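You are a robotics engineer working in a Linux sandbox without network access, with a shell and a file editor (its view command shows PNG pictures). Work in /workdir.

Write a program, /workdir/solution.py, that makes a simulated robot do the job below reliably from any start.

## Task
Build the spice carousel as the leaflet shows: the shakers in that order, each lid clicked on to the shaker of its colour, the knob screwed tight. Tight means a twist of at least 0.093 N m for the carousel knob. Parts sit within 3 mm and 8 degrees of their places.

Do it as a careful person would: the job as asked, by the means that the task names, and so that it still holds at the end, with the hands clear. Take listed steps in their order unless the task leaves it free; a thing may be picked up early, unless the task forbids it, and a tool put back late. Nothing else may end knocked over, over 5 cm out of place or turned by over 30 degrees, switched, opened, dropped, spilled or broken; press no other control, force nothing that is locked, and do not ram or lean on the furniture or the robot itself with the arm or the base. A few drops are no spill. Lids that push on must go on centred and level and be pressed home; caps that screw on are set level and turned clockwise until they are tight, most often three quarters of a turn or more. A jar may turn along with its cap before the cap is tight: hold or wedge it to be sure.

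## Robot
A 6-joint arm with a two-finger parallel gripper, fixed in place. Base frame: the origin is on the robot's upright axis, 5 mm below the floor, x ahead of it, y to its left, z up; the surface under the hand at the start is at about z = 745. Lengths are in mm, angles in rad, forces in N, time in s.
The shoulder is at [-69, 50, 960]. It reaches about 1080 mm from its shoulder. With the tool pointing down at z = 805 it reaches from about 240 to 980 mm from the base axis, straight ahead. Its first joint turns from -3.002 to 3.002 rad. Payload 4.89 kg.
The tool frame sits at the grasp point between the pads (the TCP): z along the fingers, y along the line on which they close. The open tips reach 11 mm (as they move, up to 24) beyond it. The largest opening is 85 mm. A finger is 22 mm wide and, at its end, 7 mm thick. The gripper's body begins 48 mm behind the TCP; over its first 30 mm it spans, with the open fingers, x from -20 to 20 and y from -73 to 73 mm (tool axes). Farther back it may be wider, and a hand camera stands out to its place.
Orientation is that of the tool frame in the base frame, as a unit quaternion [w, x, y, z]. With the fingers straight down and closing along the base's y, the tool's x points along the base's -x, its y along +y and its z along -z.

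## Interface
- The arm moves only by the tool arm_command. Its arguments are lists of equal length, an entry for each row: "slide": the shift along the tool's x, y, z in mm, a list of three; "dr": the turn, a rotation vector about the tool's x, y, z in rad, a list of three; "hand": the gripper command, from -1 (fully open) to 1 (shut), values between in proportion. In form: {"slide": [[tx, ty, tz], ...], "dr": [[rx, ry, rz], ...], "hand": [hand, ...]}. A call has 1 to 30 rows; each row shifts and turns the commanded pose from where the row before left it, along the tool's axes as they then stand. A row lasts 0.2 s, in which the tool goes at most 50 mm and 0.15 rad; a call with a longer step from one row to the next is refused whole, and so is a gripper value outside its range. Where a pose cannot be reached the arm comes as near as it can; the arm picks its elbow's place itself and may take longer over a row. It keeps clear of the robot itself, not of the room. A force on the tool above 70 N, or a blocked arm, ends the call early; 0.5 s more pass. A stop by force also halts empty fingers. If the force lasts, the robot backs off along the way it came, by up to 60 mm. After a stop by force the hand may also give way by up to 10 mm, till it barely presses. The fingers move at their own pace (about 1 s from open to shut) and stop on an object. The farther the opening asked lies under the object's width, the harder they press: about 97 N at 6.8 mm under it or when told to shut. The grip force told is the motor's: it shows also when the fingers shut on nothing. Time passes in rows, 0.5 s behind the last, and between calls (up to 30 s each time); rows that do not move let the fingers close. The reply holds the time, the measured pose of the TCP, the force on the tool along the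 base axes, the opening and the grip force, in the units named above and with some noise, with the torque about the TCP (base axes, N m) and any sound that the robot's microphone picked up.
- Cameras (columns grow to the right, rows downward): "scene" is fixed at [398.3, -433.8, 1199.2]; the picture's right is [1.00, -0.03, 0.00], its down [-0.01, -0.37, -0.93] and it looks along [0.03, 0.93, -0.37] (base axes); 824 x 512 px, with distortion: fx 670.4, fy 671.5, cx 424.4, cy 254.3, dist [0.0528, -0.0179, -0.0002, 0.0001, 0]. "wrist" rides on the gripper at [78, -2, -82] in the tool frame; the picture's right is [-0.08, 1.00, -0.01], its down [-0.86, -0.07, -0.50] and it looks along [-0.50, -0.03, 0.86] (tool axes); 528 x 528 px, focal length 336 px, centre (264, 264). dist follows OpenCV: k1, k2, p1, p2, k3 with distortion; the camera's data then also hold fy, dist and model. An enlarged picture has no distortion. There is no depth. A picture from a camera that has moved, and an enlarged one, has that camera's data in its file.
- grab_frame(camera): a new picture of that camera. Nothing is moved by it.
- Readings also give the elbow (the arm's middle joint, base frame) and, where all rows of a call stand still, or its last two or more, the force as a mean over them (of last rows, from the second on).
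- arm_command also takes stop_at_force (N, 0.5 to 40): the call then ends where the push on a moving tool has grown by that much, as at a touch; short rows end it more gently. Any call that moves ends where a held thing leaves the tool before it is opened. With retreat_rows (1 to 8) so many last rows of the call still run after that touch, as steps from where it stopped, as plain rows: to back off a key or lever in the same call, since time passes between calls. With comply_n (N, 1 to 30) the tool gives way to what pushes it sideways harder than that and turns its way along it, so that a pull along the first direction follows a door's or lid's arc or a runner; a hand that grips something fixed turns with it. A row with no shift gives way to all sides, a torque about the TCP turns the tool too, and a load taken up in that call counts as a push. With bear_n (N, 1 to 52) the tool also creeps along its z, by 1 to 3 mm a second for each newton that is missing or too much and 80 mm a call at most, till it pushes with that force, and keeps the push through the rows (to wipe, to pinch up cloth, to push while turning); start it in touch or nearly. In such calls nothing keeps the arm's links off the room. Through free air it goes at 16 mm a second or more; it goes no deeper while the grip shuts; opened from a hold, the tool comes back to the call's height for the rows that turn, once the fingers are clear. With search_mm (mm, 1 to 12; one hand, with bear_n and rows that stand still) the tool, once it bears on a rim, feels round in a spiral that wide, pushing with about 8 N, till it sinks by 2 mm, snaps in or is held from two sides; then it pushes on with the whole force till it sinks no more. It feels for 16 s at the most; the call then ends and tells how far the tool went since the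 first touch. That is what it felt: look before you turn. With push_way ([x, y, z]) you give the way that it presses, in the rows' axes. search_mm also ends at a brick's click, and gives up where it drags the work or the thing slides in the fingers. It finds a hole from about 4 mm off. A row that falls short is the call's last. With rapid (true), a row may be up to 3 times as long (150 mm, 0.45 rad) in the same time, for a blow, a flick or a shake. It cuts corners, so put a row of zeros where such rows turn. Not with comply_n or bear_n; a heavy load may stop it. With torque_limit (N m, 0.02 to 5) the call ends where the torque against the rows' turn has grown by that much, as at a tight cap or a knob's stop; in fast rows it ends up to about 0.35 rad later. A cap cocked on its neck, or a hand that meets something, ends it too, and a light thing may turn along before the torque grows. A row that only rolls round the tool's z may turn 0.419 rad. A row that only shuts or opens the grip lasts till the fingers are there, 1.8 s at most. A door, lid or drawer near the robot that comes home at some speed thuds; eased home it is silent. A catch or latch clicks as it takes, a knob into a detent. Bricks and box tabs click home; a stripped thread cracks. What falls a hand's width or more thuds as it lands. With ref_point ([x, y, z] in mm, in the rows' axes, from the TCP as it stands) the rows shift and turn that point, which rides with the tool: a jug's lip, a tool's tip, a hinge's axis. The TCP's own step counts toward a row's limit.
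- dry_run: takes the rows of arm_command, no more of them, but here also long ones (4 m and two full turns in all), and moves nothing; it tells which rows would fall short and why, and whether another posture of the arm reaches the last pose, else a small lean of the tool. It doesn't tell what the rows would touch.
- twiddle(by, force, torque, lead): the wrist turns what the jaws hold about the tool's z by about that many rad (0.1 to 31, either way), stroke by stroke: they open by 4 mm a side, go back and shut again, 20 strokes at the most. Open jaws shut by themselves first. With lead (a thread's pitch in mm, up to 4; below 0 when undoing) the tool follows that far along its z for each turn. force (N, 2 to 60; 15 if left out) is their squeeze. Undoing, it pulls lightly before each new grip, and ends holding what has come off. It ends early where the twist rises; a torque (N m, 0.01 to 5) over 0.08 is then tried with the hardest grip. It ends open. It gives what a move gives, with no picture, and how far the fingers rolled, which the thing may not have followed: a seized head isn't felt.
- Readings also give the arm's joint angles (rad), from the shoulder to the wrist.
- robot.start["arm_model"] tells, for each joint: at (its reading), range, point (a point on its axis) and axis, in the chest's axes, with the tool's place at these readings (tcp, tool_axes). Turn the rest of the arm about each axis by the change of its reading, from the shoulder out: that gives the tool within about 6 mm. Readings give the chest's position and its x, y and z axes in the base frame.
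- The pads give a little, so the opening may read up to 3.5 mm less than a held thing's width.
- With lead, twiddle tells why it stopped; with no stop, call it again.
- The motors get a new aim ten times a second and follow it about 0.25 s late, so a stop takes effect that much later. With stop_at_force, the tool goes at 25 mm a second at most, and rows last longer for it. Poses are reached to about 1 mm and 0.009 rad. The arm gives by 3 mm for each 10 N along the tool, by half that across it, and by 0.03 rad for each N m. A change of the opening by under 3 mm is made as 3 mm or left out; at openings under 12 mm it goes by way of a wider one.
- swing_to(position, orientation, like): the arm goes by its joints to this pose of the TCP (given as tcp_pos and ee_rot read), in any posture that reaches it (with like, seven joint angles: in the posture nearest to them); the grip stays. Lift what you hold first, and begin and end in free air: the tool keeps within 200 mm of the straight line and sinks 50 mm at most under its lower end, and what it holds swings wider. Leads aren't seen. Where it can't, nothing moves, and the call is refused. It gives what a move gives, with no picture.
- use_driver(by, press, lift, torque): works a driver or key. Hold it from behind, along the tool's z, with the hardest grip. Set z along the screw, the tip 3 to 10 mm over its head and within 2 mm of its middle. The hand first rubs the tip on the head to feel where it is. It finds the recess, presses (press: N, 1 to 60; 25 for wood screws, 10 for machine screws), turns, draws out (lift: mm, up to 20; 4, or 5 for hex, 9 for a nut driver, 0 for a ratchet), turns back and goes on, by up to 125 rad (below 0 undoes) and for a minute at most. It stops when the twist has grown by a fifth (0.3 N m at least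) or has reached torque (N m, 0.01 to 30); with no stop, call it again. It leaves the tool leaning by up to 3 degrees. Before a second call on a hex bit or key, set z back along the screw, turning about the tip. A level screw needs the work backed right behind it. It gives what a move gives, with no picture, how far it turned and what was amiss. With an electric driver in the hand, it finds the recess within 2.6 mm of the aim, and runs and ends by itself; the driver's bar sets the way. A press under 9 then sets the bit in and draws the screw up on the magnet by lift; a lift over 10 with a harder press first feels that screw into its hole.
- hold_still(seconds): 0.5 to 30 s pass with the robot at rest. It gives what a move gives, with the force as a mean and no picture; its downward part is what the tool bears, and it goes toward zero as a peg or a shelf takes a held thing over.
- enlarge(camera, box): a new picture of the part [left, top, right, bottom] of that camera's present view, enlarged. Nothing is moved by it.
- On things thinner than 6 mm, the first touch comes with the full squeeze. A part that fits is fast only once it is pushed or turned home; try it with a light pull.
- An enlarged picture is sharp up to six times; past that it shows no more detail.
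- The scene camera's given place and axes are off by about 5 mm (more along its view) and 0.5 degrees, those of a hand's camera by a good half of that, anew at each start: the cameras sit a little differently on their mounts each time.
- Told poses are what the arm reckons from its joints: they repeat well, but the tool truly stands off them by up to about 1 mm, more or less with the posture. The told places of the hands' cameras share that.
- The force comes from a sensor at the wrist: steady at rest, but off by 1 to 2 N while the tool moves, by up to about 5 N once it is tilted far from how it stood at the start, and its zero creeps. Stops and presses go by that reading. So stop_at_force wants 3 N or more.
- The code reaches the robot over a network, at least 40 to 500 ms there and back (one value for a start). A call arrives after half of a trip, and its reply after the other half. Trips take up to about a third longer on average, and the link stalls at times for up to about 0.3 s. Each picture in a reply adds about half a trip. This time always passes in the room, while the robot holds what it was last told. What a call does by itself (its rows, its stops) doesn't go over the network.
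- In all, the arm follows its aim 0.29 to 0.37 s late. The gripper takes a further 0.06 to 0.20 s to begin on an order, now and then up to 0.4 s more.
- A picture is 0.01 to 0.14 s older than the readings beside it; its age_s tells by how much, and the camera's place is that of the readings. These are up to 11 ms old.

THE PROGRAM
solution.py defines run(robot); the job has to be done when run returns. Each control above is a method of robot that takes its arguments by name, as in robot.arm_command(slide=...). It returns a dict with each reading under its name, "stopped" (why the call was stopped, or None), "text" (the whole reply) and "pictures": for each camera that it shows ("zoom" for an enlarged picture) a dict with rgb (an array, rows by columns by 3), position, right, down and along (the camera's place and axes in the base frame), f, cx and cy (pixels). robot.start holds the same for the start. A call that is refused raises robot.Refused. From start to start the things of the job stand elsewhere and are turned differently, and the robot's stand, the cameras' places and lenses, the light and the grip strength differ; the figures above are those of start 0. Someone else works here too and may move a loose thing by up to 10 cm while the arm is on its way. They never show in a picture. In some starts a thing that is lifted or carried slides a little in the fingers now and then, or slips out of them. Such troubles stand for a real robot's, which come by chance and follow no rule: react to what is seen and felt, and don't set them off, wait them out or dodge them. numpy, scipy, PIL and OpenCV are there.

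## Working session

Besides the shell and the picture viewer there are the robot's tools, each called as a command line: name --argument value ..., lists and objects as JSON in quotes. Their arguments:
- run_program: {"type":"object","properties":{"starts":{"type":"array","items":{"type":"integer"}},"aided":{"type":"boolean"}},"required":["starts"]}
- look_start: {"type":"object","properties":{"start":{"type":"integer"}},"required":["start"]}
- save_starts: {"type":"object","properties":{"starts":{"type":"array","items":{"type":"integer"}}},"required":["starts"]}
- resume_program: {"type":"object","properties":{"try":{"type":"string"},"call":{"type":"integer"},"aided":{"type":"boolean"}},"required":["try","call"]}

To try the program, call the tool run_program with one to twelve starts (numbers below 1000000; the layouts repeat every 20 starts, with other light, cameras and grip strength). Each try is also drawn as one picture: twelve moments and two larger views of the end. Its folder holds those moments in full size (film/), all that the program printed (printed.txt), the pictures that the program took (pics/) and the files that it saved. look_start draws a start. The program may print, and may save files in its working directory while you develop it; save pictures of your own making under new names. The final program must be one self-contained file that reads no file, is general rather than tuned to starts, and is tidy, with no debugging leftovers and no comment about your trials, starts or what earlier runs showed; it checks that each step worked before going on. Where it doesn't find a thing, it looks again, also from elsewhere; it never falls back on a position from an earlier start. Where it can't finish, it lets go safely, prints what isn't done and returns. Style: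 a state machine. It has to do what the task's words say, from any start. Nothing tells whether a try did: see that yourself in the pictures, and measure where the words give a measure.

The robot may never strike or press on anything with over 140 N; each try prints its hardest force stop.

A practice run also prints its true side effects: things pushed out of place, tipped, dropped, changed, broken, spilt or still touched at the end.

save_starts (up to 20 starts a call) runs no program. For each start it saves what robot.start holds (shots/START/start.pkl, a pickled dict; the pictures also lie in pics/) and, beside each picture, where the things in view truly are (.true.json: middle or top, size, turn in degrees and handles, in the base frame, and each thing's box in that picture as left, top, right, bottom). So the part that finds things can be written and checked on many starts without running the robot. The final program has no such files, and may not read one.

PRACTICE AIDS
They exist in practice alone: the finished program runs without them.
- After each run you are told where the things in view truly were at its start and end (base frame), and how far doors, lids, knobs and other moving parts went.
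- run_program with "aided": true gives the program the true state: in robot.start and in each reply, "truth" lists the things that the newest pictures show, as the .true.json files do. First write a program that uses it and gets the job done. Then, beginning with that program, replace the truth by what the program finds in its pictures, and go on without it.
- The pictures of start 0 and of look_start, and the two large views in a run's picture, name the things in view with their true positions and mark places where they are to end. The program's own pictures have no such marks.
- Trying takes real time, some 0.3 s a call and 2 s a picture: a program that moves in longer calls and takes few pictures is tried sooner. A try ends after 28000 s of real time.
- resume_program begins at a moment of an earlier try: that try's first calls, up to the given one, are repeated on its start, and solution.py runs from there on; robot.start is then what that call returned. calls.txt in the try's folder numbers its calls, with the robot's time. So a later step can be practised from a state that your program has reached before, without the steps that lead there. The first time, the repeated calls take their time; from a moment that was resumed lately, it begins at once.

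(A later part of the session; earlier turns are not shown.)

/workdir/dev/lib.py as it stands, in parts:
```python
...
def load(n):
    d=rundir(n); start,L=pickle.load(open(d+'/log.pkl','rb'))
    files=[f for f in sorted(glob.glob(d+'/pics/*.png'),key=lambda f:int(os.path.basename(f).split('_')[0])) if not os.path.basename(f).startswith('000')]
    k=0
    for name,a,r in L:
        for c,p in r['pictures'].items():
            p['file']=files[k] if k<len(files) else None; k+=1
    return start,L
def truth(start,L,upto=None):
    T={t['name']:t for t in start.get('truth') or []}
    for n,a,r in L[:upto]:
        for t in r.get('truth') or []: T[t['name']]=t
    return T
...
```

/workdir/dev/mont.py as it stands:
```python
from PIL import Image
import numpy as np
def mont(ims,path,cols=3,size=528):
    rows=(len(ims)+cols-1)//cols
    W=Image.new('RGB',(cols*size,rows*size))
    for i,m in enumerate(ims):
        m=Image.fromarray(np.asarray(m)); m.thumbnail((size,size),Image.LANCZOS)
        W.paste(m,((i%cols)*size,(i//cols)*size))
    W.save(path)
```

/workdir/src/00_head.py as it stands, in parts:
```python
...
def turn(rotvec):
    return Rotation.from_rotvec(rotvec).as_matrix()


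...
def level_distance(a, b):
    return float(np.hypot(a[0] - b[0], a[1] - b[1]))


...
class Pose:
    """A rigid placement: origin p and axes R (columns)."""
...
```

run_program --starts '[19,0]' --aided true

```text
start 19: the program ran to its end; ended at 817 s after 517 calls; force stops 0; side effects: none; picture: runs/010_start19/film.png
truly, at the start (base frame, mm): bearing ring middle [491.0, -37.0, 755.0], turned -10.0 degrees; spice turntable middle [647.0, 229.0, 782.0], turned -132.0 degrees; red paprika shaker middle [568.0, -298.0, 783.0], turned 68.0 degrees; green marjoram shaker middle [534.0, -217.0, 783.0], turned 151.0 degrees; yellow caraway shaker middle [749.0, -329.0, 783.0], turned 69.0 degrees; black pepper shaker middle [527.0, -125.0, 783.0], turned 164.0 degrees; blue garlic shaker middle [715.0, -220.0, 783.0], turned 26.0 degrees; red shaker lid middle [479.0, -263.0, 757.0], turned 151.0 degrees; green shaker lid middle [742.0, -380.0, 757.0], turned -70.0 degrees; yellow shaker lid middle [473.0, 241.0, 757.0], turned 55.0 degrees; black shaker lid middle [456.0, 32.0, 755.0], turned 125.0 degrees; blue shaker lid middle [505.0, -399.0, 749.0], turned 167.0 degrees; carousel knob middle [492.0, 136.0, 764.0], turned -96.0 degrees; carousel foot middle [642.0, -39.0, 809.0], turned -91.0 degrees; carousel parts board middle [622.0, -39.0, 746.0], turned -91.0 degrees; spice carousel leaflet middle [898.0, -41.0, 874.0], turned -92.0 degrees
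truly, at the end (base frame, mm): spice turntable middle [643.0, -40.0, 816.0], turned -161.0 degrees; red paprika shaker middle [587.0, -41.0, 824.0], turned 103.0 degrees; green marjoram shaker middle [628.0, -93.0, 824.0], turned 93.0 degrees; yellow caraway shaker middle [688.0, -71.0, 824.0], turned 86.0 degrees; black pepper shaker middle [687.0, -7.0, 824.0], turned -134.0 degrees; blue garlic shaker middle [625.0, 12.0, 824.0], turned 154.0 degrees; red shaker lid middle [587.0, -41.0, 855.0], turned -170.0 degrees; green shaker lid middle [628.0, -93.0, 855.0], turned -2.0 degrees; yellow shaker lid middle [688.0, -71.0, 855.0], turned 2.0 degrees; black shaker lid middle [687.0, -7.0, 855.0], turned 153.0 degrees; blue shaker lid middle [625.0, 12.0, 855.0], turned -130.0 degrees; carousel knob middle [643.0, -39.0, 868.0], turned -179.0 degrees; carousel foot middle [643.0, -39.0, 809.0], turned -91.0 degrees; carousel parts board middle [623.0, -39.0, 746.0], turned -91.0 degrees
The carousel is built.

start 0: the program ran to its end; ended at 154 s after 78 calls; force stops 0; side effects: carousel tray is still touched; picture: runs/010_start0/film.png
truly, at the start (base frame, mm): bearing ring middle [715.0, 339.0, 759.0], turned 139.0 degrees; spice turntable middle [344.0, 631.0, 787.0], turned -119.0 degrees; red paprika shaker middle [397.0, 258.0, 778.0], turned 119.0 degrees; green marjoram shaker middle [680.0, 281.0, 787.0], turned 74.0 degrees; yellow caraway shaker middle [639.0, 121.0, 787.0], turned 107.0 degrees; black pepper shaker middle [551.0, 273.0, 787.0], turned 149.0 degrees; blue garlic shaker middle [655.0, 404.0, 787.0], turned -23.0 degrees; red shaker lid middle [445.0, 307.0, 761.0], turned -163.0 degrees; green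 shaker lid middle [523.0, 193.0, 761.0], turned -33.0 degrees; yellow shaker lid middle [382.0, 332.0, 761.0], turned -148.0 degrees; black shaker lid middle [546.0, 140.0, 761.0], turned -172.0 degrees; blue shaker lid middle [303.0, 425.0, 761.0], turned 25.0 degrees; carousel knob middle [201.0, 592.0, 768.0], turned -85.0 degrees
truly, at the end (base frame, mm): bearing ring middle [527.0, 413.0, 784.0], turned 157.0 degrees; spice turntable middle [494.0, 449.0, 906.0], turned -121.0 degrees; red paprika shaker middle [397.0, 258.0, 778.0], turned 119.0 degrees; green marjoram shaker middle [680.0, 281.0, 787.0], turned 74.0 degrees; yellow caraway shaker middle [640.0, 121.0, 787.0], turned 107.0 degrees; black pepper shaker middle [552.0, 272.0, 787.0], turned 149.0 degrees; blue garlic shaker middle [655.0, 403.0, 787.0], turned -23.0 degrees; red shaker lid middle [446.0, 307.0, 761.0], turned -163.0 degrees; green shaker lid middle [524.0, 193.0, 761.0], turned -33.0 degrees; yellow shaker lid middle [382.0, 331.0, 761.0], turned -148.0 degrees; black shaker lid middle [547.0, 139.0, 761.0], turned -172.0 degrees; blue shaker lid middle [303.0, 425.0, 761.0], turned 25.0 degrees; carousel knob middle [202.0, 592.0, 768.0], turned -85.0 degrees; carousel foot middle [527.0, 414.0, 814.0], turned -53.0 degrees; carousel parts board middle [480.0, 437.0, 749.0], turned -49.0 degrees; spice carousel leaflet middle [687.0, 618.0, 878.0], turned -50.0 degrees
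LOWER (turntable): it sticks
Not done: turntable, knob, red shaker, green shaker, yellow shaker, black shaker, blue shaker, red lid, green lid, yellow lid, black lid, blue lid
```

```bash
cd /workdir && awk '/STATE SCREW/,/inspect knob/' runs/010_start19/dbg.txt | cut -c1-250; awk '/STATE LOCATE red lid/,/inspect red lid/' runs/010_start19/dbg.txt | cut -c1-250; grep -E 'lid touch|pressed|eased|inspect .* lid|real' runs/010_start19/dbg.txt | cut -c1-150 | tail -24; echo; tail -16 runs/010_start0/dbg.txt | cut -c1-250
```

```text
[103] STATE SCREW knob 172.1 
[104]     arm_command {'stop_at_force': 5} stopped in row 4: touch [642.7, -39.7, 886.3] [0.0, -0.7, 1.5] [0.02, -0.04, 0.0] 30.8
[104] knob touch 5.98 [ 0.  -0.7  1.5]
[105] stroke 5.28 2.1 [-1.9 -2.4  3.1]
[110] stroke 3.48 2.09 [-5.3 -1.3  3. ]
[115] stroke 1.88 2.09 [-4.9 -0.8  3.2]
[120] stroke 0.38 2.1 [-0.8  0.2  3.2]
[125] stroke -1.42 2.1 [0.3 2.3 5. ]
[130] stroke -2.32 2.1 [0.1 2.8 5.6]
[135] stroke -2.82 2.1 [0.2 3.  4.2]
[140] stroke -3.72 2.1 [ 1.  -1.3  4.2]
[145]     arm_command {'bear_n': 4, 'torque_limit': 0.05} stopped in row 7: the torque grew by the amount asked; the commanded pose is now the measured one [642.6, -39.4, 874.6] [-0.4, 0.0, 0.8] [-0.01, -0.08, -0.08] 30.4
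[145] stroke -5.72 -1.4 [-0.4  0.   0.8]
[151]     arm_command {'bear_n': 15, 'torque_limit': 0.2} stopped in row 13: the torque grew by the amount asked; the commanded pose is now the measured one [642.9, -39.8, 873.8] [-0.1, 0.8, -0.2] [-0.09, -0.1, -0.1] 30.8
[151] tight -6.52
[153] STATE INSPECT knob 310.6 
[157] inspect knob [ 0.5   0.18 -0.14] 0.26 0.65
[313] STATE LOCATE red lid 522.4 
[319] locate red lid [ 480.03 -263.91  748.98] 1.59 0.71 moved [-2.31  0.12  1.63] above board -1.52
[319] tint red lid [1.46 0.14]
[319] STATE PICK red lid 528.3 
[319] grasp [ 479.7  -263.84  772.76] slant 0.0 roll 0.04 58.13 True 73.33
[322] last look [ 0.18 -0.27 -0.  ] 0.83
[326]    held kept [ 0.33 -0.03 23.55] [  0.05  -0.   -57.3 ] 0.87 free [ 0.08 -0.04 23.85] [  0.91   0.13 -57.29] 0.89
[326] hold red lid [ 0.23 -1.02 23.52] [ 0.  0. -1.] -> [ 0.33 -0.03 23.55] [ 0. -0. -1.] 0.87 42.0 42.13
[326] STATE CARRY red lid 539.8 
[328] turntable 0.07 [ 0.45 -0.27 -0.01] 0.57
[332] base red shaker [0.02 0.33 0.13] [-0.01 -0.04 -0.  ] 0.68
[334]    held kept [ 0.49 -0.05 23.24] [  0.11  -0.   -57.3 ] 0.82 free [ 0.66 -0.06 23.02] [  0.58   0.11 -57.3 ] 0.86
[334] hold red lid [ 0.33 -0.03 23.55] [ 0. -0. -1.] -> [ 0.49 -0.05 23.24] [ 0. -0. -1.] 0.82 42.0 42.13
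[338] lined up [-0.    0.52  0.12] [ 0.6 -0.1 -0.1]
[338] STATE PRESS red lid 554.3 
[339]     arm_command {'stop_at_force': 6} stopped in row 4: touch [590.1, -38.4, 871.8] [-0.3, 0.1, 1.5] [-0.03, -0.06, 0.0] 42.0
[339] lid touch 1.74 [-0.3  0.1  1.5]
[340] pressed 15 1.03 [-3.9  0.5 14.7]
[341] pressed 25 0.53 [-7.1 -0.1 24.4]
[342] pressed 35 -3.06 [-7.8  0.  30.6]
[343] pressed 45 -15.67 [-2.6 -0.1 33.7]
[344]     arm_command {'bear_n': 52} heard: snap [592.3, -39.6, 836.5] [-2.8, 2.9, 43.2] [0.05, 0.25, 0.08] 40.8
[344] pressed 52 -33.57 [-2.8  2.9 43.2]
[345] eased -33.87 [ 4.2 -0.3 12.3]
[347] STATE INSPECT red lid 571.9 
[351] inspect red lid [-0.43 -0.08  0.01] 0.48 0.64
[414] pressed 15 0.55 [ 0.  -0.1 14.6]
[415] pressed 25 -0.95 [-1.4  0.  23.7]
[416] pressed 35 -2.66 [-1.8  0.4 33. ]
[417] pressed 45 -8.16 [-3.6  2.6 46.1]
[418] pressed 52 -17.07 [-1.8  1.6 43.9]
[419] eased -17.27 [ 3.9 -0.5 16.1]
[425] inspect yellow lid [-0.03  1.38  0.15] 0.42 0.71
[468] lid touch 2.04 [0.2 0.2 1.5]
[469] pressed 15 1.14 [ 0.8  1.1 15. ]
[470] pressed 25 -0.46 [-0.3  1.9 23.9]
[471] pressed 35 -3.06 [-1.4  1.4 30.7]
[472] pressed 45 -6.86 [-2.9  0.9 45. ]
[473] pressed 52 -21.56 [-0.2 -0.1 40.6]
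[474] eased -21.46 [ 3.7 -0.5 16.5]
[480] inspect black lid [ 0.29 -2.34  0.47] 0.2 0.6
[504] lid touch 1.45 [ 2.  -0.3  1.1]
[505] pressed 15 0.75 [ 0.5  2.1 13.8]
[506] pressed 25 -0.05 [-1.4  2.  23. ]
[507] pressed 35 -3.45 [-1.6  2.6 31.5]
[508] pressed 45 -12.85 [-0.1  4.7 35.5]
[509] pressed 52 -24.64 [-3.4  5.5 44.3]
[510] eased -24.44 [ 3.3  0.4 12.8]
[516] inspect blue lid [ 0.03 -0.6  -0.25] 0.98 0.71
[517] real 1078.22 cpu 36.74

[67] locate turntable [344.95 631.9  755.27] 0.13 0.64 moved [-0.15  0.6   0.11] above board -0.33
[67] STATE PICK turntable 133.5 
[67] grasp [345.01 632.   816.58] slant 0.0 roll 0.01 44.75 True 100.53
[70] last look [ 0.07 -0.22 -0.01] 0.6
[74]    held kept [ 0.05 -0.62 62.19] [ -0.04   0.12 -57.3 ] 0.63 free [ 0.01 -0.64 62.17] [  0.06   0.25 -57.3 ] 0.64
[74] hold turntable [ 0.45 -0.72 62.34] [-0.  0. -1.] -> [ 0.05 -0.62 62.19] [-0.  0. -1.] 0.63 28.7 28.75
[74] STATE CARRY turntable 147.2 
[76]    held kept [-0.58 -0.26 62.47] [  0.25  -0.22 -57.3 ] 0.61 free [-0.87 -0.26 62.38] [  0.95  -0.27 -57.29] 0.66
[76] hold turntable [ 0.05 -0.62 62.19] [-0.  0. -1.] -> [-0.58 -0.26 62.47] [ 0. -0. -1.] 0.61 28.7 28.75
[77] lined up [0.5  0.21 0.15] [ 0.1 -0.2 -1.3]
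[77] STATE LOWER turntable 152.4 
[78]     arm_command {'stop_at_force': 9} stopped in row 4: touch [494.3, 450.1, 937.4] [0.4, 0.1, -1.5] [-0.01, 0.07, 0.02] 28.7
[78] lowered 84.8 [ 0.4  0.1 -1.5]
[78] SETBACK it sticks
[78] STATE RECOVER turntable 154.0 
[78] real 137.87 cpu 24.42
```

View /workdir/runs/010_start0/film.png

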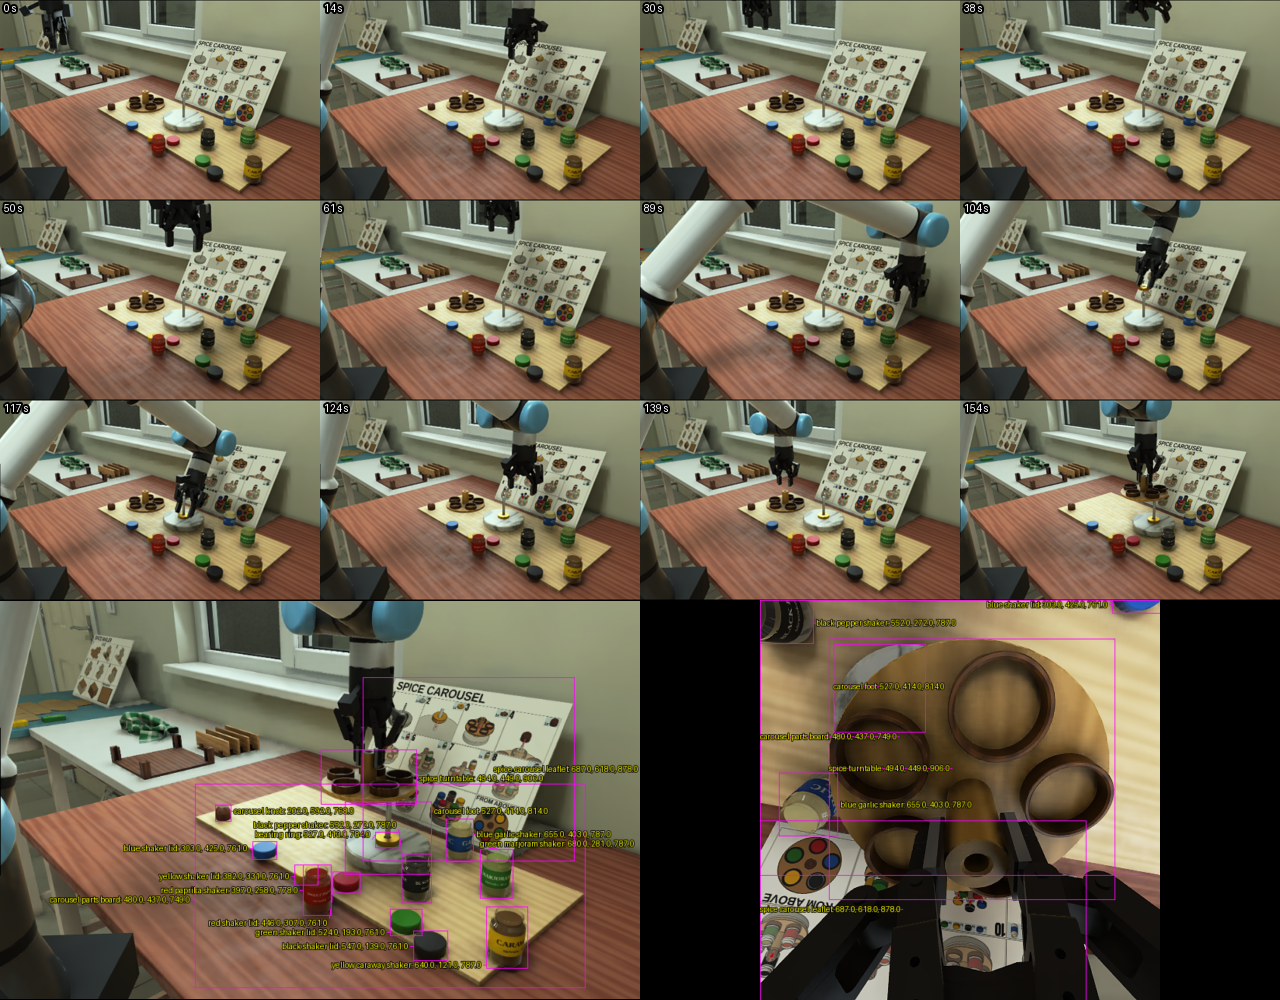

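```bash
cd /workdir && python3 -c "
exec(open('dev/lib.py').read())
s,L=load('10_0')
r=L[72][2]; q=r['ee_rot']; P=Pose(r['tcp_pos'],Rotation.from_quat(q[1:]+q[:1]).as_matrix())
print([l[0] for l in L[70:78]])
for sl,dr in zip(L[74][1]['slide'],L[74][1]['dr']):
    P=P@Pose(sl,turn(dr)); print(P.p, 'underside',round(P.p[2]-62.2,1), 'dist', round(level_distance(P.p,[494,450])))
print(truth(s,L,74)['carousel foot'])
"; grep -E 'lid touch|pressed|eased|inspect .* lid|heard' runs/010_start19/dbg.txt | cut -c1-170 | sed -n 10,22p
```

```text
['arm_command', 'arm_command', 'arm_command', 'enlarge', 'arm_command', 'enlarge', 'arm_command', 'arm_command']
[344.36 631.89 898.9 ] underside 836.7 dist 236
[369.28 601.62 902.78] underside 840.6 dist 196
[394.19 571.35 906.65] underside 844.5 dist 157
[419.11 541.08 910.53] underside 848.3 dist 118
[437.81 518.35 921.29] underside 859.1 dist 88
[456.51 495.62 932.05] underside 869.8 dist 59
[475.21 472.89 942.8 ] underside 880.6 dist 30
[492.01 452.48 952.46] underside 890.3 dist 3
[493.92 450.16 953.56] underside 891.4 dist 0
{'name': 'carousel foot', 'centre': [494.0, 450.0, 814.0], 'size': [155.0, 155.0, 120.0], 'yaw': -49.0, 'tilt': 0, 'foot_top_z': [754.0, 874.0]}
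[377] lid touch 1.93 [0.8 0.3 0.6]
[378] pressed 15 1.14 [-0.5 -0.9 15.8]
[379] pressed 25 0.44 [-0.1 -0.8 24.3]
[380]     arm_command {'bear_n': 35} heard: snap [628.8, -93.7, 864.4] [-0.9, 0.0, 29.9] [0.05, 0.16, 0.04] 42.0
[380] pressed 35 -5.37 [-0.9  0.  29.9]
[381] pressed 45 -16.26 [-1.8  1.6 37.3]
[382] pressed 52 -29.66 [-3.9  2.1 49.5]
[383] eased -29.36 [ 4.5 -1.1 15.7]
[389] inspect green lid [ 0.63 -0.15  0.62] 0.39 0.69
[413] lid touch 1.45 [-0.1 -0.2  0.9]
[414] pressed 15 0.55 [ 0.  -0.1 14.6]
[415]     arm_command {'bear_n': 25} heard: snap [691.2, -71.0, 870.4] [-1.4, 0.0, 23.7] [0.13, 0.18, 0.06] 42.0
[415] pressed 25 -0.95 [-1.4  0.  23.7]
```

```bash
cd /workdir && grep -E 'heard|STATE PRESS' runs/010_start19/dbg.txt | cut -c1-200; grep -E 'lowered|inspect|turntable [-0-9]|base ' runs/010_start19/dbg.txt | cut -c1-120; python3 -c "
exec(open('dev/lib.py').read())
s,L=load('10_19')
for i in (104,109,114,119,124,129,134,139,144,149,150): print(i, L[i][2]['clock'],L[i][2]['tcp_pos'],L[i][2]['gripper_force'],L[i-1][2]['tcp_pos'])
"
```

```text
[338] STATE PRESS red lid 554.3 
[344]     arm_command {'bear_n': 52} heard: snap [592.3, -39.6, 836.5] [-2.8, 2.9, 43.2] [0.05, 0.25, 0.08] 40.8
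[376] STATE PRESS green lid 608.1 
[380]     arm_command {'bear_n': 35} heard: snap [628.8, -93.7, 864.4] [-0.9, 0.0, 29.9] [0.05, 0.16, 0.04] 42.0
[412] STATE PRESS yellow lid 661.1 
[415]     arm_command {'bear_n': 25} heard: snap [691.2, -71.0, 870.4] [-1.4, 0.0, 23.7] [0.13, 0.18, 0.06] 42.0
[467] STATE PRESS black lid 739.8 
[470]     arm_command {'bear_n': 25} heard: snap [687.8, -4.1, 869.5] [-0.3, 1.9, 23.9] [0.09, 0.33, -0.07] 42.0
[503] STATE PRESS blue lid 793.5 
[508]     arm_command {'bear_n': 45} heard: snap [626.4, 12.2, 859.8] [-0.1, 4.7, 35.5] [-0.33, 0.1, 0.04] 41.6
[53] lowered -1.44 [-5.3  0.3  5.1]
[59] inspect ring [ 0.84 -0.21 -1.11] 0.14 0.62
[59] STATE LOCATE turntable 106.7 
[65] STATE PICK turntable 114.7 
[72] STATE CARRY turntable 126.5 
[78] STATE LOWER turntable 135.0 
[79] lowered -0.1 [0.  0.3 0.4]
[81] STATE INSPECT turntable 143.2 
[85] inspect turntable [ 0.7  -0.06 -0.09] 0.13 0.62
[157] inspect knob [ 0.5   0.18 -0.14] 0.26 0.65
[172] turntable 0.04 [ 0.53 -0.13  0.01] 0.61
[176] base turntable [ 0.43 -0.04  0.19] [-0.14  0.04  0.07] 0.57
[183] lowered -0.98 [-2.6  0.6  5.9]
[189] inspect red shaker [ 0.78  0.04 -0.54] 0.35 0.69
[204] turntable -0.0 [ 0.39 -0.22 -0.01] 0.62
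[208] base turntable [ 0.15 -0.12 -0.22] [ 0.14 -0.03  0.12] 0.51
[213] lowered -0.27 [ 0.2 -0.2  0.6]
[219] inspect green shaker [ 1.1   0.12 -1.16] 0.51 0.71
[234] turntable 1.05 [0.12 0.4  0.04] 0.56
[238] base turntable [0.3  0.63 0.27] [ 0.19 -0.43 -0.  ] 0.46
[245] lowered -0.77 [-0.8  0.6  6.7]
[251] inspect yellow shaker [-0.65 -0.27 -1.06] 0.54 0.6
[266] turntable 0.13 [ 0.23 -0.14 -0.03] 0.57
[270] base turntable [-0.18  0.13 -0.38] [-0.01 -0.13  0.01] 0.4
[275] lowered -0.79 [-0.3 -0.2  6.8]
[281] inspect black shaker [ 0.97 -0.68 -1.1 ] 0.45 0.67
[296] turntable -0.07 [ 0.28 -0.24 -0.01] 0.58
[300] base turntable [-0.18  0.08 -0.2 ] [ 0.18  0.12 -0.15] 0.38
[307] lowered -0.11 [0.4 0.4 1.2]
[313] inspect blue shaker [ 0.31 -1.07  0.24] 0.37 0.65
[328] turntable 0.07 [ 0.45 -0.27 -0.01] 0.57
[332] base red shaker [0.02 0.33 0.13] [-0.01 -0.04 -0.  ] 0.68
[351] inspect red lid [-0.43 -0.08  0.01] 0.48 0.64
[366] turntable 0.6 [ 0.69 -0.38 -0.02] 0.55
[370] base green shaker [-0.21  0.7   0.72] [-0.   -0.03 -0.  ] 0.5
[389] inspect green lid [ 0.63 -0.15  0.62] 0.39 0.69
[404] turntable 1.17 [ 0.42 -0.03 -0.02] 0.54
[408] base yellow shaker [-0.19  0.11  0.39] [-0.   -0.01 -0.  ] 0.69
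[425] inspect yellow lid [-0.03  1.38  0.15] 0.42 0.71
[459] turntable 1.63 [-0.26  0.01 -0.02] 0.53
[463] base black shaker [-1.    0.23 -0.25] [ 0.02 -0.02 -0.  ] 0.66
[480] inspect black lid [ 0.29 -2.34  0.47] 0.2 0.6
[495] turntable -1.95 [-0.37 -0.72 -0.02] 0.49
[499] base blue shaker [-0.51 -0.52  0.24] [-0.07 -0.02  0.  ] 0.67
[516] inspect blue lid [ 0.03 -0.6  -0.25] 0.98 0.71
104 178.2 [641.7, -39.7, 885.6] 58.9 [642.7, -39.7, 886.3]
109 194.8 [642.0, -39.5, 883.8] 51.9 [642.2, -39.4, 884.7]
114 210.1 [642.5, -39.6, 882.2] 51.9 [642.5, -39.4, 883.0]
119 224.1 [642.6, -39.3, 880.7] 52.4 [642.6, -39.6, 881.7]
124 241.2 [643.1, -39.1, 878.9] 53.2 [643.1, -40.2, 879.8]
129 258.1 [643.6, -39.0, 878.0] 56.9 [643.1, -40.2, 879.0]
134 272.6 [643.0, -39.5, 877.5] 58.0 [643.0, -39.8, 878.3]
139 287.3 [642.5, -39.5, 876.6] 51.0 [642.6, -39.4, 877.7]
144 297.1 [642.6, -39.4, 874.6] 41.3 [642.6, -39.4, 874.7]
149 304.4 [642.6, -39.5, 874.2] 51.7 [642.6, -39.5, 874.6]
150 307.5 [642.9, -39.8, 873.8] 51.3 [642.6, -39.5, 874.2]
```

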